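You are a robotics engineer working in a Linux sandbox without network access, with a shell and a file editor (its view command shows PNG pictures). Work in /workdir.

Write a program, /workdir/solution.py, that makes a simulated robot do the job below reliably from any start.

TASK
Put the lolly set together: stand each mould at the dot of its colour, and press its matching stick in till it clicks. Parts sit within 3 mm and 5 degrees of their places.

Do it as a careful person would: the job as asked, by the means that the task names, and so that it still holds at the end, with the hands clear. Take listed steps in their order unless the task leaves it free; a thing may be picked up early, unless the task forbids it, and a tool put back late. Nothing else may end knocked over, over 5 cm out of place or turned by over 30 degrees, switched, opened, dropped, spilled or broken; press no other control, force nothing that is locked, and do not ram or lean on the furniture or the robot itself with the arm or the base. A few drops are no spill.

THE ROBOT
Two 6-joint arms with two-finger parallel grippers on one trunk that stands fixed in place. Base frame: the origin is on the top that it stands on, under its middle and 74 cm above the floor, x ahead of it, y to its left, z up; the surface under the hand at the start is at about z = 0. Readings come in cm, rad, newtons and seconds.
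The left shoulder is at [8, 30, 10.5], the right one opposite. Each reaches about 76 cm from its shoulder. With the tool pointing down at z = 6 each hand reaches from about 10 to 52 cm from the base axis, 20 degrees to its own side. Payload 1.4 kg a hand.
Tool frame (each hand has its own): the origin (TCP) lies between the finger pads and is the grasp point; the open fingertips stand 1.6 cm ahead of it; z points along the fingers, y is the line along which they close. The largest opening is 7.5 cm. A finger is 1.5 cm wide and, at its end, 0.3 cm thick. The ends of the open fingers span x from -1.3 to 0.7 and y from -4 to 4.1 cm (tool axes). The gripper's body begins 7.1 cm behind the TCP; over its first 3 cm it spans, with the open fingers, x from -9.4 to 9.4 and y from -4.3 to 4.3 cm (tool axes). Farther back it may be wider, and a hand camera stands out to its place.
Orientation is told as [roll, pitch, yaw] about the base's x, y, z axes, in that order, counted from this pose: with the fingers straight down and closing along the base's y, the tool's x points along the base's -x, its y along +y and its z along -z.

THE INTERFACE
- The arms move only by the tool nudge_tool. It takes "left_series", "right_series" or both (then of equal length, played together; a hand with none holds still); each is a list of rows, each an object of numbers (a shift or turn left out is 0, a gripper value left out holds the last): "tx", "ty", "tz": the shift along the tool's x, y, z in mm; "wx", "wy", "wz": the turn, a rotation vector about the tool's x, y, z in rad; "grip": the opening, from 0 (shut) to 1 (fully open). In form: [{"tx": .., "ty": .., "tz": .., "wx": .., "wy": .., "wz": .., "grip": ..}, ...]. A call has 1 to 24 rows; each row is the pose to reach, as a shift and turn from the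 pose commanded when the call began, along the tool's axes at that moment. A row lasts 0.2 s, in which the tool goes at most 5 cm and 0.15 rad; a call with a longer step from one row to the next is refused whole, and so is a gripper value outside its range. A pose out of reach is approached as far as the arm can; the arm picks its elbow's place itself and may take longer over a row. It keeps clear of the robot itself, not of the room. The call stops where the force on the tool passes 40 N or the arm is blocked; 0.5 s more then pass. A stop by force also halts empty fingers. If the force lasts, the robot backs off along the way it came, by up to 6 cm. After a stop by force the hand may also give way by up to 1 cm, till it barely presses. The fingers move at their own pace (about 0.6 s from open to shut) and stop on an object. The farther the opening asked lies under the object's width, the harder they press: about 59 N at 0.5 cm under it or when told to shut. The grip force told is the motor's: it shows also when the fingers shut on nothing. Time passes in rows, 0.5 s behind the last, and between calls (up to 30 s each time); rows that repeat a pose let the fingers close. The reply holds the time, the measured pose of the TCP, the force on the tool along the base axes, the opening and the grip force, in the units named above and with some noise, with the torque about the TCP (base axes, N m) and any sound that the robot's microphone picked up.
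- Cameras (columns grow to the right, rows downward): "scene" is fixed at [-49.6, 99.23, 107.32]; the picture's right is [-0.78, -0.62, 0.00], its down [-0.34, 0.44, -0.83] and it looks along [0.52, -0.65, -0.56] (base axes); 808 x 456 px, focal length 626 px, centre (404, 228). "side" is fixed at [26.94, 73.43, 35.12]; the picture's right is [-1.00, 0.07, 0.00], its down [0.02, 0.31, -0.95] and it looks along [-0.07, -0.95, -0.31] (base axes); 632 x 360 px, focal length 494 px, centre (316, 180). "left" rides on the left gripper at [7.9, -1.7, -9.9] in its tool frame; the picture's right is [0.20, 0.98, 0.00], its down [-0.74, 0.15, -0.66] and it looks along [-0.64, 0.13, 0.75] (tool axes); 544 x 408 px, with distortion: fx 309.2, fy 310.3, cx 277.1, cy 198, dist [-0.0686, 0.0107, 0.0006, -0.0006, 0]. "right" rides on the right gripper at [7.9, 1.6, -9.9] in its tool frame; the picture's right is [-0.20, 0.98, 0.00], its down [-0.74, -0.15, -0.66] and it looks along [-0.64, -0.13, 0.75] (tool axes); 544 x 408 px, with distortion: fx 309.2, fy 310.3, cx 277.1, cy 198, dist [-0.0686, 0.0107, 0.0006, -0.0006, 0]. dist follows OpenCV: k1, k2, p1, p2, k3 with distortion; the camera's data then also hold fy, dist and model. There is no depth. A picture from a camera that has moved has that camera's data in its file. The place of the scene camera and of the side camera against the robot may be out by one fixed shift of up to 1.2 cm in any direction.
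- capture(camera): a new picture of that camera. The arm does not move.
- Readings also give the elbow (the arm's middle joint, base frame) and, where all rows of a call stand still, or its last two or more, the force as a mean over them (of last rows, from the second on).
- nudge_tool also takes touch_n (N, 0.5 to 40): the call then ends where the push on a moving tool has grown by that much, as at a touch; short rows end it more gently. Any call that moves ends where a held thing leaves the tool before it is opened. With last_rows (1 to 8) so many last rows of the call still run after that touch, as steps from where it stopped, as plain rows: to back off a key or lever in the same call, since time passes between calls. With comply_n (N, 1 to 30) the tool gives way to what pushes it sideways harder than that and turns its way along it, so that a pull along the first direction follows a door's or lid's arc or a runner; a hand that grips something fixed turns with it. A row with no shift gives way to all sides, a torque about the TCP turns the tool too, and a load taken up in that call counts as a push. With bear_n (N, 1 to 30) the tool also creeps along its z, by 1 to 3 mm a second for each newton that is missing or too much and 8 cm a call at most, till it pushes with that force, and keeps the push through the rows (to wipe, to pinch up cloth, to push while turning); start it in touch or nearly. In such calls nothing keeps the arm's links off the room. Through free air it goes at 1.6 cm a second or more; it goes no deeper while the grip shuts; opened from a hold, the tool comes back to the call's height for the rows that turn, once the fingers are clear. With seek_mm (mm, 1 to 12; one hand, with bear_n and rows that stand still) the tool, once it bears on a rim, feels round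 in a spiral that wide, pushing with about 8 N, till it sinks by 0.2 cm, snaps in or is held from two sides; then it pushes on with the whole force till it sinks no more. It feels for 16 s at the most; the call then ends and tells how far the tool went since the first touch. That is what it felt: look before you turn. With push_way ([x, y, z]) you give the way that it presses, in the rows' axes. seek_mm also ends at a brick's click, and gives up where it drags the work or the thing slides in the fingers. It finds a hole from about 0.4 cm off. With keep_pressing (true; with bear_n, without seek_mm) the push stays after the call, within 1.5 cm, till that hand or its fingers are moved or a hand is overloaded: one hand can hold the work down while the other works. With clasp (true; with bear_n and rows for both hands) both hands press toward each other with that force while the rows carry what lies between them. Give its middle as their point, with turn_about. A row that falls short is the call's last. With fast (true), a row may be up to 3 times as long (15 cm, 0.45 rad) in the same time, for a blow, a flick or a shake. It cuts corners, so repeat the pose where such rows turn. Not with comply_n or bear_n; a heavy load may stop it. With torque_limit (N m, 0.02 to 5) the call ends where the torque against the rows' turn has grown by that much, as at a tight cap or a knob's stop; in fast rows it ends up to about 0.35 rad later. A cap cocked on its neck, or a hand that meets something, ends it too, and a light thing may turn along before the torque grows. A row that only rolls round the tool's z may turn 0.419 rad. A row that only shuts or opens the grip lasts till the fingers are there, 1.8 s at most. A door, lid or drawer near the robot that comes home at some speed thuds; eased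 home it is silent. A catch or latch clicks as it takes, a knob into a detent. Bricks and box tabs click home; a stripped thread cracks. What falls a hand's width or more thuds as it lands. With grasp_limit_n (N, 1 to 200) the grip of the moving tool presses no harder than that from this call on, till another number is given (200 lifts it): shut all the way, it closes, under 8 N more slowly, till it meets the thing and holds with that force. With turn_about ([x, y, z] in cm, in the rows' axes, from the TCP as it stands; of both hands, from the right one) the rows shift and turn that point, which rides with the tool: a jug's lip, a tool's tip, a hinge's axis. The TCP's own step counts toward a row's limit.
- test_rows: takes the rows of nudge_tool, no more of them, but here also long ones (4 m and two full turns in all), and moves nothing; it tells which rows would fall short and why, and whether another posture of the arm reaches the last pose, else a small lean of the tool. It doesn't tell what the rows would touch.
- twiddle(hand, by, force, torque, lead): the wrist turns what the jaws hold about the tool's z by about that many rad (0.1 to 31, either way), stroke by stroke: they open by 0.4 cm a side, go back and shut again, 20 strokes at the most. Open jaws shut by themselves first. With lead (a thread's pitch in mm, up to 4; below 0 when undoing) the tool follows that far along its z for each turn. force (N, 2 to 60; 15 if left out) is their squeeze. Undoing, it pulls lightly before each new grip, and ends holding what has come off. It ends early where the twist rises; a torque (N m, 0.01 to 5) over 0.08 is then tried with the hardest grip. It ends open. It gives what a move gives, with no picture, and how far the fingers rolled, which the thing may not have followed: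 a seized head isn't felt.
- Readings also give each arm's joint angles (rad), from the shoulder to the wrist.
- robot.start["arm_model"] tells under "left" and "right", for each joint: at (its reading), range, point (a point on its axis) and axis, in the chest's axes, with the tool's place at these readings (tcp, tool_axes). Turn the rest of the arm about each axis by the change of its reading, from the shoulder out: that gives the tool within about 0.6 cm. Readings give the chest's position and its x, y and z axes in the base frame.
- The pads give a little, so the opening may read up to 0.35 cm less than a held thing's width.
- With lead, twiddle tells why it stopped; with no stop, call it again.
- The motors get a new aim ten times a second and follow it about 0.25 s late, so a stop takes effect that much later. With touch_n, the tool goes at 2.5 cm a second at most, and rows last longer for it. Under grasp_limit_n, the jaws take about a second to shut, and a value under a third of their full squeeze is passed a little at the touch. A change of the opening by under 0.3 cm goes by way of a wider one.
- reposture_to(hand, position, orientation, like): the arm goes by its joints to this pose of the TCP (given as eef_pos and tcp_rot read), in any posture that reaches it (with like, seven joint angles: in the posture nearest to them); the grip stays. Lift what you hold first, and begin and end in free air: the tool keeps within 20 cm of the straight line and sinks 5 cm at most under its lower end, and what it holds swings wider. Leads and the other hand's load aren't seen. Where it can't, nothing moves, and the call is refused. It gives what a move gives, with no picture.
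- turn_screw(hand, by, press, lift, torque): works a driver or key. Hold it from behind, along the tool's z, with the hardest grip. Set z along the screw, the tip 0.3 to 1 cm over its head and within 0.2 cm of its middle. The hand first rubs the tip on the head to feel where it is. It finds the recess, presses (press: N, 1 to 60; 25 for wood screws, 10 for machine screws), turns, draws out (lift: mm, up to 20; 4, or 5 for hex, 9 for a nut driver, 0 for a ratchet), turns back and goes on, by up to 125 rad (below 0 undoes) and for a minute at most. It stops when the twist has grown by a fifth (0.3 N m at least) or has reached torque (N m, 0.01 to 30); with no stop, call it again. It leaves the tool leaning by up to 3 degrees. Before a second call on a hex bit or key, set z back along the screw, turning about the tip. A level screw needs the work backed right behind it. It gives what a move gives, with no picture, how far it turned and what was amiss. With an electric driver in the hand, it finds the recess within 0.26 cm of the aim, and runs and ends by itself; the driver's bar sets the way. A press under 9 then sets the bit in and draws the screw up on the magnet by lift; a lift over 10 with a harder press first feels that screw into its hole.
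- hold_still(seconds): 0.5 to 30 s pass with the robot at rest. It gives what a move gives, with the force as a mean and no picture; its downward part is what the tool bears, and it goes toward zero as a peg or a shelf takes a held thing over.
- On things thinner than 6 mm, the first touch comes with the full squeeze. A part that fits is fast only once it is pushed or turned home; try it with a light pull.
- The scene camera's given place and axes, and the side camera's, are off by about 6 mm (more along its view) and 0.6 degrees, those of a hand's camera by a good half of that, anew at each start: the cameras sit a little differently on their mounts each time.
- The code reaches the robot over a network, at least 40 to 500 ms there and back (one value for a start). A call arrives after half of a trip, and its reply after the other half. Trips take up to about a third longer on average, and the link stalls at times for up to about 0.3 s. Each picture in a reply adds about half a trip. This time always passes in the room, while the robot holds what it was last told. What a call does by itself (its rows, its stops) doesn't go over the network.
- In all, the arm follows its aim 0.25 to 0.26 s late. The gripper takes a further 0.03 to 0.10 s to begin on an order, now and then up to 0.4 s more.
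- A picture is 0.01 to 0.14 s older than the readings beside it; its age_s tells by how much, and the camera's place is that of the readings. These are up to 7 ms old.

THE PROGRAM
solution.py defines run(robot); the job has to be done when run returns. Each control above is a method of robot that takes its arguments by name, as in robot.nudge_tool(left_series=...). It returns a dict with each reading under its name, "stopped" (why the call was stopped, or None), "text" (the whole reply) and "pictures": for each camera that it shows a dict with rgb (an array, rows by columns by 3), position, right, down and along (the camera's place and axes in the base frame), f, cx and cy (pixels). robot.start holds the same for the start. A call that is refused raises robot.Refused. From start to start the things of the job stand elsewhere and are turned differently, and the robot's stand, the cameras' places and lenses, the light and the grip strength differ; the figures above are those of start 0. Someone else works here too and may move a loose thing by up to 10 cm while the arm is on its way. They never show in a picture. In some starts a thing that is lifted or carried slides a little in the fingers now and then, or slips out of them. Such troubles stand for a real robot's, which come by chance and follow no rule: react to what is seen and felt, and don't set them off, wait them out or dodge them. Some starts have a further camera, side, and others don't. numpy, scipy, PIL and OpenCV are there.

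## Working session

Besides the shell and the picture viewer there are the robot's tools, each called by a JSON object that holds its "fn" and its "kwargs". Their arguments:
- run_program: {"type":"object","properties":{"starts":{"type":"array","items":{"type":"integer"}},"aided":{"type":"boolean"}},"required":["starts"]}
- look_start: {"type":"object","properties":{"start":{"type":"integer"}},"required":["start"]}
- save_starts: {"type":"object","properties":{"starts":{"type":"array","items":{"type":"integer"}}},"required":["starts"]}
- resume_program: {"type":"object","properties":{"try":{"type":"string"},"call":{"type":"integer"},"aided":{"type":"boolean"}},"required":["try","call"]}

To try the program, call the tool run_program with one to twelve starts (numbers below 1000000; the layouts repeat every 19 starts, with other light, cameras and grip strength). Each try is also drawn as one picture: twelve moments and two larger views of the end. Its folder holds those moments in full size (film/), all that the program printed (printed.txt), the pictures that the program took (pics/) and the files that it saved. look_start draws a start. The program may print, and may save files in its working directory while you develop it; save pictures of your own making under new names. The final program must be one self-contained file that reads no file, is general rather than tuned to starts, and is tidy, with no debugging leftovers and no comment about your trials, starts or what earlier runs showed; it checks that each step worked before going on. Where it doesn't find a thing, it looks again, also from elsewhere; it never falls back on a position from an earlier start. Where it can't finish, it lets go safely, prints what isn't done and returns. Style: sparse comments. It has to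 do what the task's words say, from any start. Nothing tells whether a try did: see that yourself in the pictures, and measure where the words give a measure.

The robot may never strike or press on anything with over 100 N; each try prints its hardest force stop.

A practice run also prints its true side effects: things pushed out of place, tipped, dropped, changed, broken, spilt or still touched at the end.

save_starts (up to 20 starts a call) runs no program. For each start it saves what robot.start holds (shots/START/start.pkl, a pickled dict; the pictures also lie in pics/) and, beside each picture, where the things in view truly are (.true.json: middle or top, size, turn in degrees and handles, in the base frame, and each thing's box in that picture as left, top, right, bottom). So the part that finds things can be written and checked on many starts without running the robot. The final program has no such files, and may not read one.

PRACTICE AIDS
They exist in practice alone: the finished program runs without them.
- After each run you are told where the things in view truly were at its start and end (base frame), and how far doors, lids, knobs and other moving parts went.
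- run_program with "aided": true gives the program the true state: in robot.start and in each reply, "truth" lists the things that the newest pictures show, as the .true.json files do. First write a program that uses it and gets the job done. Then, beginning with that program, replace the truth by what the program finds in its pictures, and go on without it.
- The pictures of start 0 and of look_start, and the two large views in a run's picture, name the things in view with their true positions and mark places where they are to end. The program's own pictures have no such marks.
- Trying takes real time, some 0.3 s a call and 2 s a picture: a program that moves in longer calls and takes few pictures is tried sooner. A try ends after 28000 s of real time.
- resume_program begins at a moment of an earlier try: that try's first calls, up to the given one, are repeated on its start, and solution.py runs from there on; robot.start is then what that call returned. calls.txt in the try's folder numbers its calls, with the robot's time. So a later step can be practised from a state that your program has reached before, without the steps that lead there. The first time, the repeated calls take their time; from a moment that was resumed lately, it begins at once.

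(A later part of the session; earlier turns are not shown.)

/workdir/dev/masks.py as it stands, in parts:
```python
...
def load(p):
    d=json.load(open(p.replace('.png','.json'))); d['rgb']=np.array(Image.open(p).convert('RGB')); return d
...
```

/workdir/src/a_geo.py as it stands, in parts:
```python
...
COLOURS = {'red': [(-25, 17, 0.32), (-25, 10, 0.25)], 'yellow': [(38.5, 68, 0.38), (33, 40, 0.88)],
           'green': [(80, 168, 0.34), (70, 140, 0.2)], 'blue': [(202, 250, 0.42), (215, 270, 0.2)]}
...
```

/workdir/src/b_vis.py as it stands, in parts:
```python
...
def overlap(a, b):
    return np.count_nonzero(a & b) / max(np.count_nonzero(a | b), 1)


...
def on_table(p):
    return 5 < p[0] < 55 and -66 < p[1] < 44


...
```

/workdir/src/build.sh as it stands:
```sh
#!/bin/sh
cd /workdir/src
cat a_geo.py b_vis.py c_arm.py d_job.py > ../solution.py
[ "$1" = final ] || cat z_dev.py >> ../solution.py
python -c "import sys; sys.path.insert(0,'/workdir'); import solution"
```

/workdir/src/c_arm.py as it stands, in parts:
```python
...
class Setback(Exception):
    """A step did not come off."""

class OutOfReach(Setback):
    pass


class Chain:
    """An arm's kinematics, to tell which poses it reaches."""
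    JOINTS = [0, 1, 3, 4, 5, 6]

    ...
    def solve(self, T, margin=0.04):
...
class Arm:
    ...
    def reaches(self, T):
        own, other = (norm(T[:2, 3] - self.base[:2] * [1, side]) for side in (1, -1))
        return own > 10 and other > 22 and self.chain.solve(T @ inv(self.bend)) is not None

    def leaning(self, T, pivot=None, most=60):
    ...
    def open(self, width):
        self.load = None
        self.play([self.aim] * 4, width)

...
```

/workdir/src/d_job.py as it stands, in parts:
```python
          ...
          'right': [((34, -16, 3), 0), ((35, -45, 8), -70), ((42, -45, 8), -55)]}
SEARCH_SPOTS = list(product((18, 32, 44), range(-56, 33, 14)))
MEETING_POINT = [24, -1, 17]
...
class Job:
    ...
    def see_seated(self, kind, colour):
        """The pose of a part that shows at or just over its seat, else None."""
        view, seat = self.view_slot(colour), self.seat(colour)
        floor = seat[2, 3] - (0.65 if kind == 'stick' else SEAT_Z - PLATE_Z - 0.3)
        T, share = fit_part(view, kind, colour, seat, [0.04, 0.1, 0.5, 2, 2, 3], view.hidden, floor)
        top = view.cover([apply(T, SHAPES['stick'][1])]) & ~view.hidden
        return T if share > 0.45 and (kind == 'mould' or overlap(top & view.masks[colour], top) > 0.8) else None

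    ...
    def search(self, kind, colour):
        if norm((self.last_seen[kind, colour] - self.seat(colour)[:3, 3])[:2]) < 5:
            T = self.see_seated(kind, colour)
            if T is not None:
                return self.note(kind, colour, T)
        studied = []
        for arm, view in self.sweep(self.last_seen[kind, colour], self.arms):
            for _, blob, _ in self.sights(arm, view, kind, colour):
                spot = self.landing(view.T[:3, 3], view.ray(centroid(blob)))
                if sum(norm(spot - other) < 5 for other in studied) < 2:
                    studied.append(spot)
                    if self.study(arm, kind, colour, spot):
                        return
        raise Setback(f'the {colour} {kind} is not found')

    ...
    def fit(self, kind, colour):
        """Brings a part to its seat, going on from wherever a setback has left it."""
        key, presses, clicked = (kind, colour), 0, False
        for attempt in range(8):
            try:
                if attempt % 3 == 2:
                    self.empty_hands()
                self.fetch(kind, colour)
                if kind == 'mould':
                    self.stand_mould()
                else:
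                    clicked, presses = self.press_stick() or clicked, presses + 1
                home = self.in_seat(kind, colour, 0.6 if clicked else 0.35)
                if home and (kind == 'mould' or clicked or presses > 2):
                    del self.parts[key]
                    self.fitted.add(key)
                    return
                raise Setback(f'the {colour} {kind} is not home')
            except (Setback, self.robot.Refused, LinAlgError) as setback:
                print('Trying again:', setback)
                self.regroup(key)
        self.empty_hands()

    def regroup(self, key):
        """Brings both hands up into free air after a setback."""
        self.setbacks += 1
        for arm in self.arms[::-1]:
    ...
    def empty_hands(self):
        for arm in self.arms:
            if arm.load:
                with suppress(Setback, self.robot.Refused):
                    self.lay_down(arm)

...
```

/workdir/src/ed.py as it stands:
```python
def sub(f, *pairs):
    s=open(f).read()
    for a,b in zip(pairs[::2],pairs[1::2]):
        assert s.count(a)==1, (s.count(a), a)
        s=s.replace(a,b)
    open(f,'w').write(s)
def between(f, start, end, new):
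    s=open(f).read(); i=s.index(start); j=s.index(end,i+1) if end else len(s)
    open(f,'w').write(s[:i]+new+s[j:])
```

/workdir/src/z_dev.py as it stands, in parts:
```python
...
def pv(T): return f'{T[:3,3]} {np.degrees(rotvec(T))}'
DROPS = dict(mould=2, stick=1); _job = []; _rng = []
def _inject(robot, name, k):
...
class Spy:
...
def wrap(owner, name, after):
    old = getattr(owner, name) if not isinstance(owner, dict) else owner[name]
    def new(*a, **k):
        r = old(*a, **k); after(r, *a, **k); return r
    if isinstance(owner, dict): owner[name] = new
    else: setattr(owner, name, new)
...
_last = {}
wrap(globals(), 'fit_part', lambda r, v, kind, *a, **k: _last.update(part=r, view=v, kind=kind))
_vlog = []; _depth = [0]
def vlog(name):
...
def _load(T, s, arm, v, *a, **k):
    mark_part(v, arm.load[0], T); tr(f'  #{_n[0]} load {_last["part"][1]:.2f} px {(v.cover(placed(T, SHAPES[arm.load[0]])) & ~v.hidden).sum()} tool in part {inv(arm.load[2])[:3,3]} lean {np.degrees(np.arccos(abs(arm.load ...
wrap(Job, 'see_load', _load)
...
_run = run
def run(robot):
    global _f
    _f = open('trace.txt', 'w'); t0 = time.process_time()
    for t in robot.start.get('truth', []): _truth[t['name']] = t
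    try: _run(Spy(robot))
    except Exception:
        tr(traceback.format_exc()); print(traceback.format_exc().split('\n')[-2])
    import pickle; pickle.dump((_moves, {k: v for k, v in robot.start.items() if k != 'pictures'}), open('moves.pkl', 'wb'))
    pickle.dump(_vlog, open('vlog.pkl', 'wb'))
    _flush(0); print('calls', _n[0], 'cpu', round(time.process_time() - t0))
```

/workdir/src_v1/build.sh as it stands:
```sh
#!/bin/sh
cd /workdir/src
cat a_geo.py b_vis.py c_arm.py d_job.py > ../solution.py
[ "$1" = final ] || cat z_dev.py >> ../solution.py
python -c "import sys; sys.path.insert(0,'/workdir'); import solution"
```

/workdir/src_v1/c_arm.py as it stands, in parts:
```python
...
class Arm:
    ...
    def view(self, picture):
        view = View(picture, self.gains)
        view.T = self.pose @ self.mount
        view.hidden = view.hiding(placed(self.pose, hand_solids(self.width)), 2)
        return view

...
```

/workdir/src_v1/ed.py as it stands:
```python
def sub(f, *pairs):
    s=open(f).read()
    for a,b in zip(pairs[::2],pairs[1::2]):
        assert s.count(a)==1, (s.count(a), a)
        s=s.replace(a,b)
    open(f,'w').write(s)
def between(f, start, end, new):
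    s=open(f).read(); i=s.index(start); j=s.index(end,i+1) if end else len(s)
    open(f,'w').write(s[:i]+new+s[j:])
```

View /workdir/runs/017_start63/film.png

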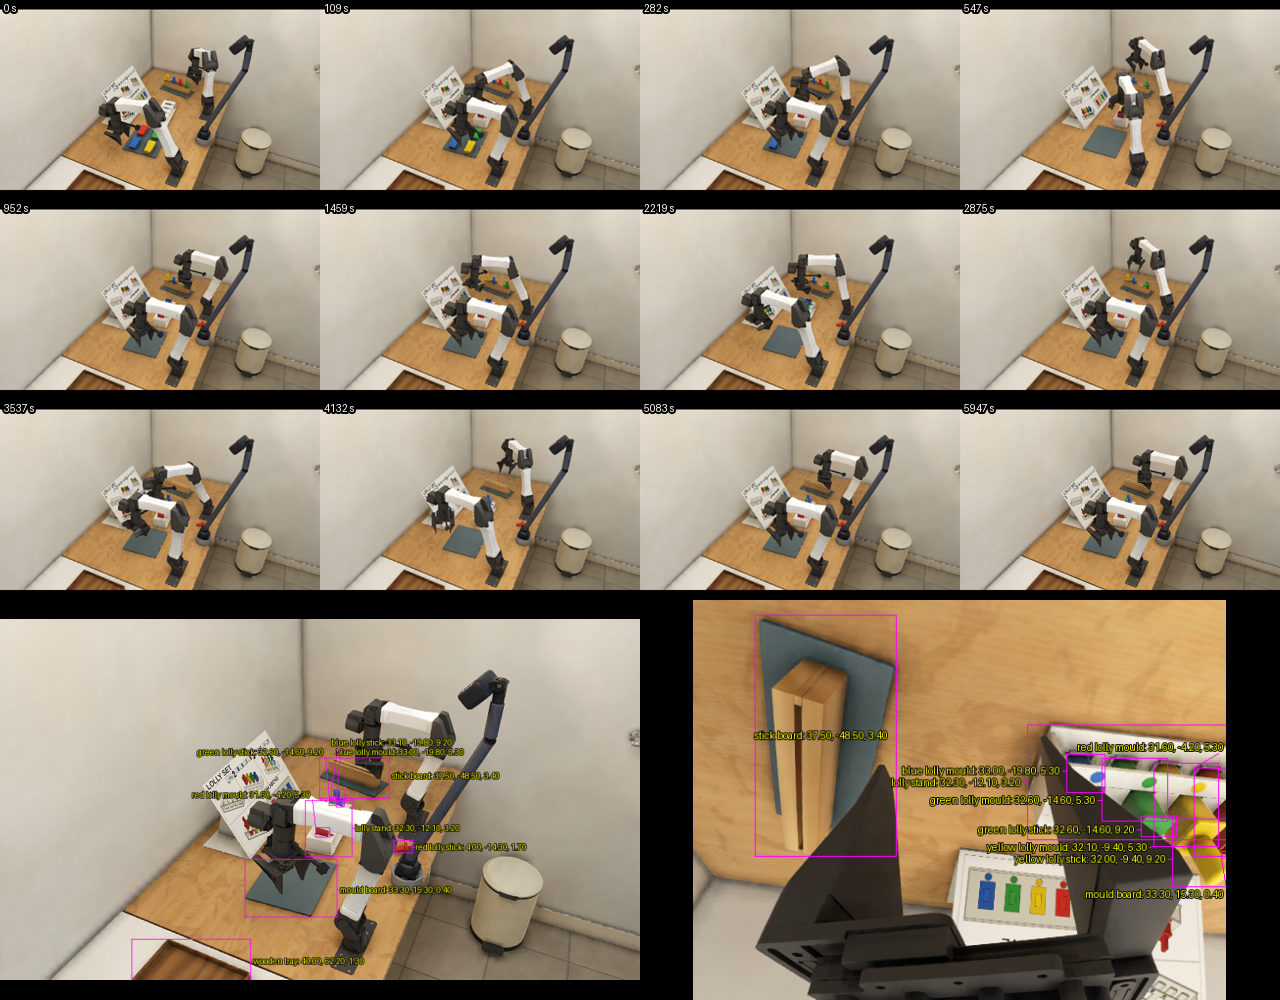

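```bash
cd /workdir/src; python - <<'E'
from ed import *
sub('b_vis.py', 'return 5 < p[0] < 55', 'return 0 < p[0] < 55')
sub('c_arm.py', '''class OutOfReach(Setback):
    pass
''', '''class OutOfReach(Setback):
    pass


class NotFound(Setback):
    pass
''')
sub('d_job.py',
'SEARCH_SPOTS = list(product((18, 32, 44), range(-56, 33, 14)))', 'SEARCH_SPOTS = [*product((18, 32, 44), range(-56, 33, 14)), (6, -48), (6, -12), (6, 12)]',
"raise Setback(f'the {colour} {kind} is not found')", "raise NotFound(f'the {colour} {kind} is not found')",
'overlap(top & view.masks[colour], top) > 0.8', 'overlap(top & view.masks[colour], top) > 0.75',
'key, presses, clicked = (kind, colour), 0, False', 'key, presses, misses, clicked = (kind, colour), 0, 0, False',
'''                self.regroup(key)
        self.empty_hands()
''', '''                self.regroup(key)
                misses += isinstance(setback, NotFound)
                if misses == 2:
                    break
        self.empty_hands()
''')
sub('z_dev.py', "DROPS = dict(mould=2, stick=1)", "DROPS = {}; PRESET = True",
'''load {_last["part"][1]:.2f} px''', '''load {_last["best"][1]:.2f} px''',
'''_vlog = []; _depth''', '''wrap(globals(), 'best_of', lambda r, *a: _last.update(best=r))
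def _preset(r, s):
    if PRESET:
        for c in COLOURS: s.parts.pop(('mould', c), None); s.fitted.add(('mould', c))
        s.last_seen['stick', 'red'] = np.array([26, -7, 23.])
wrap(Job, 'survey', _preset)
_vlog = []; _depth''')
E
./build.sh; grep -n -e '^25[5-9]' -e '^26[0-2]' ../runs/017_start63/calls.txt | cut -c1-100
```

```text
255:255 405.6 s nudge_tool
256:256 405.9 s capture
257:257 411.9 s nudge_tool
258:258 414.4 s nudge_tool
259:259 416.3 s nudge_tool
260:260 418.5 s nudge_tool
261:261 422.0 s nudge_tool
262:262 422.4 s capture
2550:2550 5890.4 s nudge_tool
2551:2551 5894.6 s nudge_tool
2552:2552 5894.9 s capture
2553:2553 5898.9 s nudge_tool
2554:2554 5899.3 s capture
2555:2555 5902.2 s nudge_tool
2556:2556 5902.6 s capture
2557:2557 5905.7 s nudge_tool
2558:2558 5906.1 s capture
2559:2559 5910.9 s nudge_tool
2560:2560 5911.2 s capture
2561:2561 5913.8 s nudge_tool
2562:2562 5914.2 s capture
2563:2563 5917.4 s nudge_tool
2564:2564 5917.7 s capture
2565:2565 5921.1 s nudge_tool
2566:2566 5921.4 s capture
2567:2567 5924.4 s nudge_tool
2568:2568 5924.8 s capture
2569:2569 5927.3 s nudge_tool
2570:2570 5927.6 s capture
2571:2571 5930.6 s nudge_tool
2572:2572 5931.0 s capture
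2573:2573 5933.7 s nudge_tool
2574:2574 5934.0 s capture
2575:2575 5937.6 s nudge_tool
2576:2576 5938.0 s capture
2577:2577 5942.5 s nudge_tool
2578:2578 5946.4 s nudge_tool
```

{"fn": "resume_program", "kwargs": {"try": "017_start63", "call": 262, "aided": true}}

```text
start 63: the program ran to its end; ended at 415 s after 0 calls; force stops 0; side effects: none; picture: runs/018_start63/film.png
truly, at the start (base frame, cm): lolly stand middle [32.3, -12.1, 3.2], turned -85.0 degrees; red lolly mould middle [38.8, 9.5, 2.0], turned -85.0 degrees; yellow lolly mould middle [27.8, 21.1, 2.0], turned -85.0 degrees; green lolly mould middle [28.9, 8.7, 2.0], turned -85.0 degrees; blue lolly mould middle [37.8, 21.9, 2.0], turned -85.0 degrees; red lolly stick middle [34.5, -48.0, 7.0], turned -101.0 degrees; yellow lolly stick middle [46.6, -50.3, 7.0], turned -101.0 degrees; green lolly stick middle [28.4, -46.8, 7.0], turned -101.0 degrees; blue lolly stick middle [40.5, -49.1, 7.0], turned -101.0 degrees; mould board middle [33.3, 15.3, 0.4], turned -85.0 degrees; stick board middle [37.5, -48.5, 3.4], turned -101.0 degrees; wooden tray middle [40.0, 62.2, 1.3], turned -90.0 degrees; folded green t-shirt middle [11.6, 60.8, 3.0], turned -89.0 degrees; lolly set leaflet middle [61.1, -8.5, 13.3], turned -88.0 degrees
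truly, at the end (base frame, cm): lolly stand middle [32.3, -12.1, 3.2], turned -85.0 degrees; red lolly mould middle [31.6, -4.2, 5.3], turned -85.0 degrees; yellow lolly mould middle [32.0, -9.4, 5.3], turned -85.0 degrees; green lolly mould middle [32.5, -14.6, 5.3], turned -85.0 degrees; blue lolly mould middle [32.9, -19.8, 5.3], turned -85.0 degrees; red lolly stick middle [2.1, -7.8, 1.7], turned -37.0 degrees; yellow lolly stick middle [46.6, -50.3, 7.0], turned -101.0 degrees; green lolly stick middle [28.4, -46.8, 7.0], turned -101.0 degrees; blue lolly stick middle [40.5, -49.1, 7.0], turned -101.0 degrees; mould board middle [33.3, 15.3, 0.4], turned -85.0 degrees; folded green t-shirt middle [11.6, 60.8, 3.0], turned -89.0 degrees; folded green t-shirt middle [12.1, 61.3, 1.0], turned -91.0 degrees; lolly set leaflet middle [61.1, -8.5, 13.3], turned -88.0 degrees; wooden tray middle [40.0, 62.2, 1.3], turned -90.0 degrees; stick board middle [37.5, -48.5, 3.4], turned -101.0 degrees
#0 KeyError: 'left'
#0 calls 0 cpu 0
```

```bash
cd /workdir/src; python - <<'E'
from ed import *
sub('z_dev.py', '''    try: _run(Spy(robot))
''', '''    if len(robot.start['pictures']) < 2:
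        import pickle
        r = robot.hold_still(seconds=0.5)
        pics = {c: robot.capture(camera=c)['pictures'][c] for c in ('left', 'right')}
        old = pickle.load(open('/workdir/runs/017_start63/moves.pkl', 'rb'))[1]
        robot.start.update({**old, **r, 'pictures': pics})
    try: _run(Spy(robot))
''')
E
./build.sh; grep 'red stick' ../runs/017_start63/trace.txt | grep -o '(\[.*' | uniq -c | head -20
```

```text
      6 ([34.5, -48.0, 7.0], -101.0)
      2 ([4.0, -14.3, 1.7], 22.0)
```

{"fn": "resume_program", "kwargs": {"try": "017_start63", "call": 262, "aided": true}}

```text
start 63: the program ran to its end; ended at 775 s after 197 calls; force stops 0; side effects: none; picture: runs/019_start63/film.png
truly, at the start (base frame, cm): lolly stand middle [32.3, -12.1, 3.2], turned -85.0 degrees; red lolly mould middle [38.8, 9.5, 2.0], turned -85.0 degrees; yellow lolly mould middle [27.8, 21.1, 2.0], turned -85.0 degrees; green lolly mould middle [28.9, 8.7, 2.0], turned -85.0 degrees; blue lolly mould middle [37.8, 21.9, 2.0], turned -85.0 degrees; red lolly stick middle [34.5, -48.0, 7.0], turned -101.0 degrees; yellow lolly stick middle [46.6, -50.3, 7.0], turned -101.0 degrees; green lolly stick middle [28.4, -46.8, 7.0], turned -101.0 degrees; blue lolly stick middle [40.5, -49.1, 7.0], turned -101.0 degrees; mould board middle [33.3, 15.3, 0.4], turned -85.0 degrees; stick board middle [37.5, -48.5, 3.4], turned -101.0 degrees; wooden tray middle [40.0, 62.2, 1.3], turned -90.0 degrees; folded green t-shirt middle [11.6, 60.8, 3.0], turned -89.0 degrees; lolly set leaflet middle [61.1, -8.5, 13.3], turned -88.0 degrees
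truly, at the end (base frame, cm): lolly stand middle [32.3, -12.0, 3.2], turned -85.0 degrees; red lolly mould middle [31.6, -4.2, 5.3], turned -85.0 degrees; yellow lolly mould middle [32.1, -9.4, 5.3], turned -85.0 degrees; green lolly mould middle [32.5, -14.6, 5.3], turned -85.0 degrees; blue lolly mould middle [33.0, -19.7, 5.3], turned -85.0 degrees; red lolly stick middle [2.1, -7.8, 1.7], turned -37.0 degrees; yellow lolly stick middle [32.1, -9.4, 9.2], turned -86.0 degrees; green lolly stick middle [32.5, -14.6, 9.2], turned -86.0 degrees; blue lolly stick middle [33.0, -19.7, 9.2], turned -85.0 degrees; mould board middle [33.3, 15.3, 0.4], turned -85.0 degrees; stick board middle [37.5, -48.5, 3.4], turned -101.0 degrees; folded green t-shirt middle [11.6, 60.8, 3.0], turned -89.0 degrees; wooden tray middle [40.0, 62.2, 1.3], turned -90.0 degrees
e commanded pose is now the measured one
#31 Trying again: the right arm was stopped: stopped in row 4 (right hand): the arm was blocked (arm near the robot's body); the commanded pose is now the measured one
#34 Trying again: the right arm was stopped: stopped in row 4 (right hand): the arm was blocked (arm near the robot's body); the commanded pose is now the measured one
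#36 Trying again: the right arm was stopped: stopped in row 3 (right hand): the arm was blocked (arm near the robot's body); the commanded pose is now the measured one
#39 Trying again: the right arm was stopped: stopped in row 4 (right hand): the arm was blocked (arm near the robot's body); the commanded pose is now the measured one
#41 Trying again: the right arm was stopped: stopped in row 3 (right hand): the arm was blocked (arm near the robot's body); the commanded pose is now the measured one
#43 Trying again: the right arm was stopped: stopped in row 3 (right hand): the arm was blocked (arm near the robot's body); the commanded pose is now the measured one
#46 Trying again: the right arm was stopped: stopped in row 4 (right hand): the arm was blocked (arm near the robot's body); the commanded pose is now the measured one
#176 Trying again: the right hand did not arrive
#178 Trying again: the right arm was stopped: stopped in row 2 (right hand): the arm was blocked (arm near the robot's body); the commanded pose is now the measured one
#181 Trying again: the right arm was stopped: stopped in row 4 (right hand): the arm was blocked (arm near the robot's body); the commanded pose is now the measured one
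#183 Trying again: the right arm was stopped: stopped in row 3 (right hand): the arm was blocked (arm near the robot's body); the commanded pose is now the measured one
#185 Trying again: the right arm was stopped: stopped in row 3 (right hand): the arm was blocked (arm near the robot's body); the commanded pose is now the measured one
#187 Trying again: the right arm was stopped: stopped in row 3 (right hand): the arm was blocked (arm near the robot's body); the commanded pose is now the measured one
#189 Trying again: the right arm was stopped: stopped in row 3 (right hand): the arm was blocked (arm near the robot's body); the commanded pose is now the measured one
#191 Trying again: the right arm was stopped: stopped in row 3 (right hand): the arm was blocked (arm near the robot's body); the commanded pose is now the measured one
#194 Not in place: red stick
#194 calls 194 cpu 42
```

```bash
cd /workdir/src; python - <<'E'
from ed import *
sub('c_arm.py', '''        own, other = (norm(T[:2, 3] - self.base[:2] * [1, side]) for side in (1, -1))
        return own > 10 and other > 22 and self.chain.solve(T @ inv(self.bend)) is not None
''', '''        own, trunk, other = (norm(T[:2, 3] - self.base[:2] * side) for side in (1, 0, [1, -1]))
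        return own > 10 and trunk > 14.5 and other > 22 and self.chain.solve(T @ inv(self.bend)) is not None
''')
sub('z_dev.py', 'PRESET = True', 'PRESET = False')
E
./build.sh
```

```text
(no output)
```

{"fn": "run_program", "kwargs": {"starts": [100,101,102,103,104,105,106,107,108,109,110,111]}}

```text
start 100: the program ran to its end; ended at 648 s after 418 calls; force stops 0; side effects: none; picture: runs/020_start100/film.png
truly, at the start (base frame, cm): lolly stand middle [37.7, -18.8, 3.2], turned -79.0 degrees; red lolly mould middle [40.0, 9.0, 2.0], turned -93.0 degrees; yellow lolly mould middle [30.6, 21.9, 2.0], turned -93.0 degrees; green lolly mould middle [30.0, 9.5, 2.0], turned -93.0 degrees; blue lolly mould middle [40.6, 21.4, 2.0], turned -93.0 degrees; red lolly stick middle [34.8, -48.1, 7.0], turned -85.0 degrees; yellow lolly stick middle [47.2, -47.0, 7.0], turned -85.0 degrees; green lolly stick middle [28.6, -48.7, 7.0], turned -85.0 degrees; blue lolly stick middle [41.0, -47.5, 7.0], turned -85.0 degrees; mould board middle [35.3, 15.5, 0.4], turned -93.0 degrees; stick board middle [37.9, -47.8, 3.4], turned -85.0 degrees; wooden tray middle [40.0, 62.2, 1.3], turned -90.0 degrees; folded green t-shirt middle [11.6, 60.8, 3.0], turned -89.0 degrees
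truly, at the end (base frame, cm): lolly stand middle [37.7, -18.8, 3.2], turned -79.0 degrees; red lolly mould middle [36.2, -11.1, 5.3], turned -79.0 degrees; yellow lolly mould middle [37.2, -16.2, 5.3], turned -79.0 degrees; green lolly mould middle [38.1, -21.3, 5.3], turned -79.0 degrees; blue lolly mould middle [39.2, -26.4, 5.3], turned -79.0 degrees; red lolly stick middle [36.2, -11.1, 9.2], turned -79.0 degrees; yellow lolly stick middle [37.3, -16.2, 9.2], turned -79.0 degrees; green lolly stick middle [38.1, -21.3, 9.2], turned -79.0 degrees; blue lolly stick middle [39.2, -26.4, 9.2], turned -79.0 degrees; stick board middle [37.9, -47.8, 3.4], turned -85.0 degrees; mould board middle [35.3, 15.5, 0.4], turned -93.0 degrees; folded green t-shirt middle [11.6, 60.8, 3.0], turned -89.0 degrees; wooden tray middle [40.0, 62.2, 1.3], turned -90.0 degrees; lolly set leaflet middle [60.7, -13.0, 13.3], turned -85.0 degrees
#418 The lolly set is together.
#418 calls 418 cpu 51

start 101: the program ran to its end; ended at 588 s after 421 calls; force stops 0; side effects: none; picture: runs/020_start101/film.png
truly, at the start (base frame, cm): lolly stand middle [32.3, -12.1, 3.2], turned -85.0 degrees; red lolly mould middle [38.8, 9.5, 2.0], turned -85.0 degrees; yellow lolly mould middle [27.8, 21.1, 2.0], turned -85.0 degrees; green lolly mould middle [28.9, 8.7, 2.0], turned -85.0 degrees; blue lolly mould middle [37.8, 21.9, 2.0], turned -85.0 degrees; red lolly stick middle [34.5, -48.0, 7.0], turned -101.0 degrees; yellow lolly stick middle [46.6, -50.3, 7.0], turned -101.0 degrees; green lolly stick middle [28.4, -46.8, 7.0], turned -101.0 degrees; blue lolly stick middle [40.5, -49.1, 7.0], turned -101.0 degrees; mould board middle [33.3, 15.3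, 0.4], turned -85.0 degrees; stick board middle [37.5, -48.5, 3.4], turned -101.0 degrees; wooden tray middle [40.0, 62.2, 1.3], turned -90.0 degrees; folded green t-shirt middle [11.6, 60.8, 3.0], turned -89.0 degrees; folded green t-shirt middle [12.1, 61.3, 1.0], turned -91.0 degrees; lolly set leaflet middle [61.1, -8.5, 13.3], turned -88.0 degrees
truly, at the end (base frame, cm): lolly stand middle [32.3, -12.1, 3.2], turned -85.0 degrees; red lolly mould middle [31.7, -4.2, 5.3], turned -85.0 degrees; yellow lolly mould middle [32.2, -9.4, 5.3], turned -85.0 degrees; green lolly mould middle [32.5, -14.6, 5.3], turned -85.0 degrees; blue lolly mould middle [33.0, -19.8, 5.3], turned -85.0 degrees; red lolly stick middle [31.7, -4.2, 9.2], turned -85.0 degrees; yellow lolly stick middle [32.2, -9.4, 9.2], turned -86.0 degrees; green lolly stick middle [32.6, -14.6, 9.2], turned -85.0 degrees; blue lolly stick middle [33.0, -19.7, 9.1], turned -85.0 degrees; mould board middle [33.3, 15.3, 0.4], turned -85.0 degrees; stick board middle [37.5, -48.5, 3.4], turned -101.0 degrees; folded green t-shirt middle [11.6, 60.8, 3.0], turned -89.0 degrees; folded green t-shirt middle [12.1, 61.3, 1.0], turned -91.0 degrees; wooden tray middle [40.0, 62.2, 1.3], turned -90.0 degrees
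#421 The lolly set is together.
#421 calls 421 cpu 49

start 102: the program ran to its end; ended at 503 s after 413 calls; force stops 0; side effects: none; picture: runs/020_start102/film.png
truly, at the start (base frame, cm): lolly stand middle [36.1, -13.8, 3.2], turned -96.0 degrees; red lolly mould middle [39.6, 9.5, 2.0], turned -91.0 degrees; yellow lolly mould middle [29.8, 22.0, 2.0], turned -91.0 degrees; green lolly mould middle [29.6, 9.6, 2.0], turned -91.0 degrees; blue lolly mould middle [39.8, 21.9, 2.0], turned -91.0 degrees; red lolly stick middle [33.2, -48.9, 7.0], turned -74.0 degrees; yellow lolly stick middle [45.1, -45.4, 7.0], turned -74.0 degrees; green lolly stick middle [27.2, -50.6, 7.0], turned -74.0 degrees; blue lolly stick middle [39.1, -47.1, 7.0], turned -74.0 degrees; mould board middle [34.7, 15.7, 0.4], turned -91.0 degrees; stick board middle [36.1, -48.0, 3.4], turned -74.0 degrees; wooden tray middle [40.0, 62.2, 1.3], turned -90.0 degrees; folded green t-shirt middle [11.6, 60.8, 3.0], turned -89.0 degrees; folded green t-shirt middle [12.1, 61.3, 1.0], turned -91.0 degrees
truly, at the end (base frame, cm): lolly stand middle [36.1, -13.8, 3.2], turned -96.0 degrees; red lolly mould middle [37.0, -6.0, 5.3], turned -96.0 degrees; yellow lolly mould middle [36.5, -11.2, 5.3], turned -96.0 degrees; green lolly mould middle [35.8, -16.3, 5.3], turned -96.0 degrees; blue lolly mould middle [35.2, -21.5, 5.3], turned -96.0 degrees; red lolly stick middle [37.0, -6.0, 9.2], turned -96.0 degrees; yellow lolly stick middle [36.5, -11.2, 9.2], turned -97.0 degrees; green lolly stick middle [35.8, -16.3, 9.2], turned -97.0 degrees; blue lolly stick middle [35.3, -21.5, 9.1], turned -97.0 degrees; stick board middle [36.2, -48.0, 3.4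], turned -74.0 degrees; mould board middle [34.7, 15.7, 0.4], turned -91.0 degrees; folded green t-shirt middle [11.6, 60.8, 3.0], turned -89.0 degrees; folded green t-shirt middle [12.1, 61.3, 1.0], turned -91.0 degrees; wooden tray middle [40.0, 62.2, 1.3], turned -90.0 degrees; lolly set leaflet middle [61.8, -15.4, 13.3], turned -88.0 degrees
#413 The lolly set is together.
#413 calls 413 cpu 50

start 103: the program ran to its end; ended at 604 s after 429 calls; force stops 0; side effects: none; picture: runs/020_start103/film.png
truly, at the start (base frame, cm): lolly stand middle [32.9, -13.4, 3.2], turned -87.0 degrees; red lolly mould middle [39.2, 8.8, 2.0], turned -93.0 degrees; yellow lolly mould middle [29.9, 21.7, 2.0], turned -93.0 degrees; green lolly mould middle [29.3, 9.3, 2.0], turned -93.0 degrees; blue lolly mould middle [39.9, 21.2, 2.0], turned -93.0 degrees; red lolly stick middle [34.0, -45.0, 7.0], turned -77.0 degrees; yellow lolly stick middle [46.1, -42.2, 7.0], turned -77.0 degrees; green lolly stick middle [28.0, -46.4, 7.0], turned -77.0 degrees; blue lolly stick middle [40.1, -43.6, 7.0], turned -77.0 degrees; mould board middle [34.6, 15.2, 0.4], turned -93.0 degrees; stick board middle [37.1, -44.3, 3.4], turned -77.0 degrees; wooden tray middle [40.0, 62.2, 1.3], turned -90.0 degrees; folded green t-shirt middle [11.6, 60.8, 3.0], turned -89.0 degrees
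truly, at the end (base frame, cm): lolly stand middle [32.9, -13.4, 3.2], turned -87.0 degrees; red lolly mould middle [32.4, -5.5, 5.3], turned -87.0 degrees; yellow lolly mould middle [32.7, -10.7, 5.3], turned -87.0 degrees; green lolly mould middle [33.0, -15.9, 5.3], turned -87.0 degrees; blue lolly mould middle [33.2, -21.1, 5.3], turned -87.0 degrees; red lolly stick middle [32.4, -5.5, 9.2], turned -87.0 degrees; yellow lolly stick middle [32.8, -10.7, 9.2], turned -88.0 degrees; green lolly stick middle [32.9, -15.9, 9.2], turned -86.0 degrees; blue lolly stick middle [33.3, -21.1, 9.3], turned -87.0 degrees; stick board middle [37.1, -44.3, 3.4], turned -77.0 degrees; mould board middle [34.6, 15.2, 0.4], turned -93.0 degrees; folded green t-shirt middle [11.6, 60.8, 3.0], turned -89.0 degrees; wooden tray middle [40.0, 62.2, 1.3], turned -90.0 degrees
#429 The lolly set is together.
#429 calls 429 cpu 51

start 104: the program ran to its end; ended at 501 s after 416 calls; force stops 0; side effects: none; picture: runs/020_start104/film.png
truly, at the start (base frame, cm): lolly stand middle [37.4, -20.2, 3.2], turned -125.0 degrees; red lolly mould middle [42.7, 8.3, 2.0], turned -93.0 degrees; yellow lolly mould middle [33.3, 21.2, 2.0], turned -93.0 degrees; green lolly mould middle [32.7, 8.8, 2.0], turned -93.0 degrees; blue lolly mould middle [43.3, 20.7, 2.0], turned -93.0 degrees; red lolly stick middle [34.4, -47.9, 7.0], turned -105.0 degrees; yellow lolly stick middle [46.4, -51.0, 7.0], turned -105.0 degrees; green lolly stick middle [28.4, -46.3, 7.0], turned -105.0 degrees; blue lolly stick middle [40.4, -49.5, 7.0], turned -105.0 degrees; mould board middle [38.0, 14.8, 0.4], turned -93.0 degrees; stick board middle [37.4, -48.7, 3.4],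 turned -105.0 degrees; wooden tray middle [40.0, 62.2, 1.3], turned -90.0 degrees; folded green t-shirt middle [11.6, 60.8, 3.0], turned -89.0 degrees; folded green t-shirt middle [12.1, 61.3, 1.0], turned -91.0 degrees
truly, at the end (base frame, cm): lolly stand middle [37.5, -20.2, 3.2], turned -125.0 degrees; red lolly mould middle [41.9, -13.7, 5.3], turned -125.0 degrees; yellow lolly mould middle [39.0, -18.0, 5.3], turned -125.0 degrees; green lolly mould middle [36.0, -22.2, 5.3], turned -125.0 degrees; blue lolly mould middle [33.1, -26.6, 5.3], turned -125.0 degrees; red lolly stick middle [41.9, -13.7, 9.2], turned -125.0 degrees; yellow lolly stick middle [39.0, -18.0, 9.2], turned -125.0 degrees; green lolly stick middle [35.9, -22.2, 9.2], turned -125.0 degrees; blue lolly stick middle [33.0, -26.5, 9.1], turned -125.0 degrees; stick board middle [37.4, -48.7, 3.4], turned -105.0 degrees; mould board middle [38.0, 14.8, 0.4], turned -93.0 degrees; folded green t-shirt middle [11.6, 60.8, 3.0], turned -89.0 degrees; folded green t-shirt middle [12.1, 61.3, 1.0], turned -91.0 degrees; wooden tray middle [40.0, 62.2, 1.3], turned -90.0 degrees; lolly set leaflet middle [61.2, -13.7, 13.3], turned -90.0 degrees
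#416 The lolly set is together.
#416 calls 416 cpu 51

start 105: the program ran to its end; ended at 514 s after 397 calls; force stops 0; side effects: none; picture: runs/020_start105/film.png
truly, at the start (base frame, cm): lolly stand middle [36.9, -19.4, 3.2], turned -70.0 degrees; red lolly mould middle [42.0, 8.9, 2.0], turned -91.0 degrees; yellow lolly mould middle [32.3, 21.6, 2.0], turned -91.0 degrees; green lolly mould middle [32.0, 9.2, 2.0], turned -91.0 degrees; blue lolly mould middle [42.3, 21.3, 2.0], turned -91.0 degrees; red lolly stick middle [33.7, -45.6, 7.0], turned -81.0 degrees; yellow lolly stick middle [45.9, -43.6, 7.0], turned -81.0 degrees; green lolly stick middle [27.5, -46.5, 7.0], turned -81.0 degrees; blue lolly stick middle [39.8, -44.6, 7.0], turned -81.0 degrees; mould board middle [37.1, 15.3, 0.4], turned -91.0 degrees; stick board middle [36.7, -45.1, 3.4], turned -81.0 degrees; wooden tray middle [40.0, 62.2, 1.3], turned -90.0 degrees; folded green t-shirt middle [11.6, 60.8, 3.0], turned -89.0 degrees; folded green t-shirt middle [12.1, 61.3, 1.0], turned -91.0 degrees
truly, at the end (base frame, cm): lolly stand middle [36.9, -19.4, 3.2], turned -70.0 degrees; red lolly mould middle [34.3, -12.1, 5.3], turned -70.0 degrees; yellow lolly mould middle [36.1, -16.9, 5.3], turned -71.0 degrees; green lolly mould middle [37.8, -21.9, 5.3], turned -70.0 degrees; blue lolly mould middle [39.6, -26.8, 5.3], turned -70.0 degrees; red lolly stick middle [34.4, -12.0, 9.2], turned -70.0 degrees; yellow lolly stick middle [36.1, -16.9, 9.2], turned -71.0 degrees; green lolly stick middle [37.8, -21.8, 9.2], turned -71.0 degrees; blue lolly stick middle [39.6, -26.8, 9.1], turned -71.0 degrees; stick board middle [36.7, -45.1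, 3.4], turned -81.0 degrees; mould board middle [37.1, 15.3, 0.4], turned -91.0 degrees; folded green t-shirt middle [11.6, 60.8, 3.0], turned -89.0 degrees; folded green t-shirt middle [12.1, 61.3, 1.0], turned -91.0 degrees; wooden tray middle [40.0, 62.2, 1.3], turned -90.0 degrees
#72 Trying again: the yellow mould has moved
#397 The lolly set is together.
#397 calls 397 cpu 50

start 106: the program ran to its end; ended at 521 s after 433 calls; force stops 0; side effects: none; picture: runs/020_start106/film.png
truly, at the start (base frame, cm): lolly stand middle [34.2, -16.4, 3.2], turned -90.0 degrees; red lolly mould middle [42.9, 8.4, 2.0], turned -91.0 degrees; yellow lolly mould middle [33.2, 21.0, 2.0], turned -91.0 degrees; green lolly mould middle [32.9, 8.6, 2.0], turned -91.0 degrees; blue lolly mould middle [43.2, 20.8, 2.0], turned -91.0 degrees; red lolly stick middle [34.1, -46.3, 7.0], turned -61.0 degrees; yellow lolly stick middle [44.9, -40.3, 7.0], turned -61.0 degrees; green lolly stick middle [28.7, -49.3, 7.0], turned -61.0 degrees; blue lolly stick middle [39.5, -43.3, 7.0], turned -61.0 degrees; mould board middle [38.0, 14.7, 0.4], turned -91.0 degrees; stick board middle [36.8, -44.8, 3.4], turned -61.0 degrees; wooden tray middle [40.0, 62.2, 1.3], turned -90.0 degrees; folded green t-shirt middle [11.6, 60.8, 3.0], turned -89.0 degrees; folded green t-shirt middle [12.1, 61.3, 1.0], turned -91.0 degrees
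truly, at the end (base frame, cm): lolly stand middle [34.2, -16.4, 3.2], turned -90.0 degrees; red lolly mould middle [34.3, -8.5, 5.3], turned -90.0 degrees; yellow lolly mould middle [34.3, -13.7, 5.3], turned -90.0 degrees; green lolly mould middle [34.2, -19.0, 5.3], turned -90.0 degrees; blue lolly mould middle [34.2, -24.1, 5.3], turned -90.0 degrees; red lolly stick middle [34.4, -8.5, 9.2], turned -90.0 degrees; yellow lolly stick middle [34.3, -13.7, 9.2], turned -91.0 degrees; green lolly stick middle [34.2, -19.0, 9.2], turned -91.0 degrees; blue lolly stick middle [34.2, -24.1, 9.2], turned -90.0 degrees; stick board middle [36.8, -44.8, 3.4], turned -61.0 degrees; mould board middle [38.0, 14.7, 0.4], turned -91.0 degrees; folded green t-shirt middle [11.6, 60.8, 3.0], turned -89.0 degrees; folded green t-shirt middle [12.1, 61.3, 1.0], turned -91.0 degrees; wooden tray middle [40.0, 62.2, 1.3], turned -90.0 degrees; lolly set leaflet middle [63.1, -19.2, 13.3], turned -91.0 degrees
#433 The lolly set is together.
#433 calls 433 cpu 52

start 107: the program ran to its end; ended at 782 s after 580 calls; force stops 0; side effects: none; picture: runs/020_start107/film.png
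truly, at the start (base frame, cm): lolly stand middle [38.7, -14.6, 3.2], turned -84.0 degrees; red lolly mould middle [42.9, 8.2, 2.0], turned -92.0 degrees; yellow lolly mould middle [33.4, 21.0, 2.0], turned -92.0 degrees; green lolly mould middle [32.9, 8.6, 2.0], turned -92.0 degrees; blue lolly mould middle [43.3, 20.6, 2.0], turned -92.0 degrees; red lolly stick middle [33.5, -47.3, 7.0], turned -97.0 degrees; yellow lolly stick middle [45.8, -48.9, 7.0], turned -97.0 degrees; green lolly stick middle [27.4, -46.6, 7.0], turned -97.0 degrees; blue lolly stick middle [39.7, -48.1, 7.0], turned -97.0 degrees; mould board middle [38.1, 14.6, 0.4], turned -92.0 degrees; stick board middle [36.6, -47.7, 3.4], turned -97.0 degrees; wooden tray middle [40.0, 62.2, 1.3], turned -90.0 degrees; folded green t-shirt middle [11.6, 60.8, 3.0], turned -89.0 degrees
truly, at the end (base frame, cm): lolly stand middle [38.7, -14.6, 3.2], turned -84.0 degrees; red lolly mould middle [38.0, -6.8, 5.3], turned -84.0 degrees; yellow lolly mould middle [38.5, -12.0, 5.3], turned -84.0 degrees; green lolly mould middle [39.0, -17.1, 5.3], turned -84.0 degrees; blue lolly mould middle [39.5, -22.3, 5.3], turned -84.0 degrees; red lolly stick middle [38.1, -6.8, 9.2], turned -85.0 degrees; yellow lolly stick middle [38.5, -12.0, 9.2], turned -85.0 degrees; green lolly stick middle [39.0, -17.1, 9.2], turned -84.0 degrees; blue lolly stick middle [39.5, -22.3, 9.2], turned -85.0 degrees; stick board middle [36.6, -47.7, 3.4], turned -97.0 degrees; mould board middle [38.1, 14.6, 0.4], turned -92.0 degrees; folded green t-shirt middle [11.6, 60.8, 3.0], turned -89.0 degrees; wooden tray middle [40.0, 62.2, 1.3], turned -90.0 degrees
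#75 Trying again: the yellow mould has moved
#271 Trying again: a part has slipped out of the right hand
#300 Trying again: the right arm was stopped: stopped in row 3 (right hand): the held thing left the tool; the commanded pose is now the measured one
#315 Trying again: the red stick is not where it was
#580 The lolly set is together.
#580 calls 580 cpu 87

start 108: the simulator could not run this start; take another

start 109: the program ran to its end; ended at 508 s after 390 calls; force stops 0; side effects: none; picture: runs/020_start109/film.png
truly, at the start (base frame, cm): lolly stand middle [38.5, -19.4, 3.2], turned -79.0 degrees; red lolly mould middle [40.0, 8.8, 2.0], turned -91.0 degrees; yellow lolly mould middle [30.1, 21.4, 2.0], turned -91.0 degrees; green lolly mould middle [30.0, 9.0, 2.0], turned -91.0 degrees; blue lolly mould middle [40.1, 21.2, 2.0], turned -91.0 degrees; red lolly stick middle [35.5, -48.8, 7.0], turned -84.0 degrees; yellow lolly stick middle [47.9, -47.5, 7.0], turned -84.0 degrees; green lolly stick middle [29.4, -49.4, 7.0], turned -84.0 degrees; blue lolly stick middle [41.7, -48.1, 7.0], turned -84.0 degrees; mould board middle [35.1, 15.1, 0.4], turned -91.0 degrees; stick board middle [38.6, -48.5, 3.4], turned -84.0 degrees; wooden tray middle [40.0, 62.2, 1.3], turned -90.0 degrees; folded green t-shirt middle [11.6, 60.8, 3.0], turned -89.0 degrees; folded green t-shirt middle [12.1, 61.3, 1.0], turned -91.0 degrees
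truly, at the end (base frame, cm): lolly stand middle [38.5, -19.4, 3.2], turned -79.0 degrees; red lolly mould middle [37.0, -11.7, 5.3], turned -79.0 degrees; yellow lolly mould middle [38.0, -16.8, 5.3], turned -79.0 degrees; green lolly mould middle [39.0, -21.9, 5.3], turned -79.0 degrees; blue lolly mould middle [40.1, -27.0, 5.3], turned -79.0 degrees; red lolly stick middle [37.1, -11.7, 9.2], turned -79.0 degrees; yellow lolly stick middle [38.1, -16.8, 9.2], turned -79.0 degrees; green lolly stick middle [33.7, -28.5, 2.3], turned 148.0 degrees; blue lolly stick middle [40.0, -27.0, 9.2], turned -79.0 degrees; mould board middle [35.1, 15.1, 0.4], turned -91.0 degrees; stick board middle [38.6, -48.4, 3.4], turned -84.0 degrees; folded green t-shirt middle [11.6, 60.8, 3.0], turned -89.0 degrees; folded green t-shirt middle [12.1, 61.3, 1.0], turned -91.0 degrees; wooden tray middle [40.0, 62.2, 1.3], turned -90.0 degrees; lolly set leaflet middle [59.5, -12.5, 13.3], turned -93.0 degrees
#330 Trying again: a part has slipped out of the right hand
#339 Trying again: there is no way to grip the green stick
#339 Trying again: there is no way to grip the green stick
#339 Trying again: there is no way to grip the green stick
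#339 Trying again: there is no way to grip the green stick
#339 Trying again: there is no way to grip the green stick
#339 Trying again: there is no way to grip the green stick
#339 Trying again: there is no way to grip the green stick
#388 Trying again: there is no way to grip the green stick
#389 Trying again: there is no way to grip the green stick
#389 Trying again: there is no way to grip the green stick
#389 Trying again: there is no way to grip the green stick
#389 Trying again: there is no way to grip the green stick
#389 Trying again: there is no way to grip the green stick
#389 Trying again: there is no way to grip the green stick
#389 Trying again: there is no way to grip the green stick
#390 Not in place: green stick
#390 calls 390 cpu 62

start 110: the program ran to its end; ended at 506 s after 393 calls; force stops 0; side effects: none; picture: runs/020_start110/film.png
truly, at the start (base frame, cm): lolly stand middle [38.9, -17.9, 3.2], turned -112.0 degrees; red lolly mould middle [42.3, 9.0, 2.0], turned -86.0 degrees; yellow lolly mould middle [31.5, 20.7, 2.0], turned -86.0 degrees; green lolly mould middle [32.4, 8.4, 2.0], turned -86.0 degrees; blue lolly mould middle [41.5, 21.4, 2.0], turned -86.0 degrees; red lolly stick middle [34.0, -44.5, 7.0], turned -106.0 degrees; yellow lolly stick middle [45.9, -48.0, 7.0], turned -106.0 degrees; green lolly stick middle [28.1, -42.8, 7.0], turned -106.0 degrees; blue lolly stick middle [40.0, -46.3, 7.0], turned -106.0 degrees; mould board middle [36.9, 14.9, 0.4], turned -86.0 degrees; stick board middle [37.0, -45.4, 3.4], turned -106.0 degrees; wooden tray middle [40.0, 62.2, 1.3], turned -90.0 degrees; folded green t-shirt middle [11.6, 60.8, 3.0], turned -89.0 degrees; folded green t-shirt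 middle [12.1, 61.3, 1.0], turned -91.0 degrees
truly, at the end (base frame, cm): lolly stand middle [38.9, -17.8, 3.2], turned -112.0 degrees; red lolly mould middle [41.8, -10.6, 5.3], turned -111.0 degrees; yellow lolly mould middle [39.9, -15.4, 5.3], turned -112.0 degrees; green lolly mould middle [37.9, -20.2, 5.3], turned -112.0 degrees; blue lolly mould middle [36.1, -25.0, 5.3], turned -112.0 degrees; red lolly stick middle [41.9, -10.6, 9.2], turned -112.0 degrees; yellow lolly stick middle [40.0, -15.4, 9.2], turned -113.0 degrees; green lolly stick middle [38.0, -20.2, 9.2], turned -112.0 degrees; blue lolly stick middle [36.1, -25.1, 9.2], turned -112.0 degrees; stick board middle [37.0, -45.4, 3.4], turned -106.0 degrees; mould board middle [36.9, 14.9, 0.4], turned -86.0 degrees; folded green t-shirt middle [11.6, 60.8, 3.0], turned -89.0 degrees; folded green t-shirt middle [12.1, 61.3, 1.0], turned -91.0 degrees; wooden tray middle [40.0, 62.2, 1.3], turned -90.0 degrees
#393 The lolly set is together.
#393 calls 393 cpu 49

start 111: the program ran to its end; ended at 376 s after 224 calls; force stops 0; side effects: none; picture: runs/020_start111/film.png
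truly, at the start (base frame, cm): lolly stand middle [33.4, -16.2, 3.2], turned -76.0 degrees; red lolly mould middle [43.6, 9.2, 2.0], turned -91.0 degrees; yellow lolly mould middle [33.9, 21.8, 2.0], turned -91.0 degrees; green lolly mould middle [33.7, 9.4, 2.0], turned -91.0 degrees; blue lolly mould middle [43.9, 21.6, 2.0], turned -91.0 degrees; red lolly stick middle [33.4, -42.6, 7.0], turned -99.0 degrees; yellow lolly stick middle [45.6, -44.6, 7.0], turned -99.0 degrees; green lolly stick middle [27.3, -41.6, 7.0], turned -99.0 degrees; blue lolly stick middle [39.5, -43.6, 7.0], turned -99.0 degrees; mould board middle [38.8, 15.5, 0.4], turned -91.0 degrees; stick board middle [36.5, -43.1, 3.4], turned -99.0 degrees; wooden tray middle [40.0, 62.2, 1.3], turned -90.0 degrees; folded green t-shirt middle [11.6, 60.8, 3.0], turned -89.0 degrees; folded green t-shirt middle [12.1, 61.3, 1.0], turned -91.0 degrees
truly, at the end (base frame, cm): lolly stand middle [33.4, -16.2, 3.2], turned -76.0 degrees; red lolly mould middle [31.5, -8.6, 5.3], turned -76.0 degrees; yellow lolly mould middle [38.3, 21.5, 2.0], turned -95.0 degrees; green lolly mould middle [34.1, -18.6, 5.3], turned -76.0 degrees; blue lolly mould middle [43.9, 21.6, 2.0], turned -91.0 degrees; red lolly stick middle [31.5, -8.6, 9.2], turned -75.0 degrees; yellow lolly stick middle [45.6, -44.6, 7.0], turned -99.0 degrees; green lolly stick middle [34.1, -18.7, 9.1], turned -75.0 degrees; blue lolly stick middle [39.5, -43.6, 7.0], turned -99.0 degrees; stick board middle [36.5, -43.1, 3.4], turned -99.0 degrees; mould board middle [38.8, 15.5, 0.4], turned -91.0 degrees; folded green t-shirt middle [11.6, 60.8, 3.0], turned -89.0 degrees; folded green t-shirt middle [12.1, 61.3, 1.0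], turned -91.0 degrees; wooden tray middle [40.0, 62.2, 1.3], turned -90.0 degrees; lolly set leaflet middle [63.0, -17.7, 13.3], turned -89.0 degrees
#78 Trying again: the yellow mould has moved
#82 Trying again: there is no way to grip the yellow mould
#83 Trying again: there is no way to grip the yellow mould
#83 Trying again: there is no way to grip the yellow mould
#83 Trying again: there is no way to grip the yellow mould
#83 Trying again: there is no way to grip the yellow mould
#83 Trying again: there is no way to grip the yellow mould
#83 Trying again: there is no way to grip the yellow mould
#137 Trying again: there is no way to grip the blue mould
#138 Trying again: there is no way to grip the blue mould
#138 Trying again: there is no way to grip the blue mould
#138 Trying again: there is no way to grip the blue mould
#138 Trying again: there is no way to grip the blue mould
#138 Trying again: there is no way to grip the blue mould
#138 Trying again: there is no way to grip the blue mould
#138 Trying again: there is no way to grip the blue mould
#222 Trying again: there is no way to grip the yellow mould
#223 Trying again: there is no way to grip the yellow mould
#223 Trying again: there is no way to grip the yellow mould
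#223 Trying again: there is no way to grip the yellow mould
#223 Trying again: there is no way to grip the yellow mould
#223 Trying again: there is no way to grip the yellow mould
#223 Trying again: there is no way to grip the yellow mould
#223 Trying again: there is no way to grip the yellow mould
#223 Trying again: there is no way to grip the blue mould
#223 Trying again: there is no way to grip the blue mould
#223 Trying again: there is no way to grip the blue mould
#223 Trying again: there is no way to grip the blue mould
#223 Trying again: there is no way to grip the blue mould
#223 Trying again: there is no way to grip the blue mould
#223 Trying again: there is no way to grip the blue mould
#223 Trying again: there is no way to grip the blue mould
#224 Not in place: yellow mould, blue mould, yellow stick, blue stick
#224 calls 224 cpu 46
```

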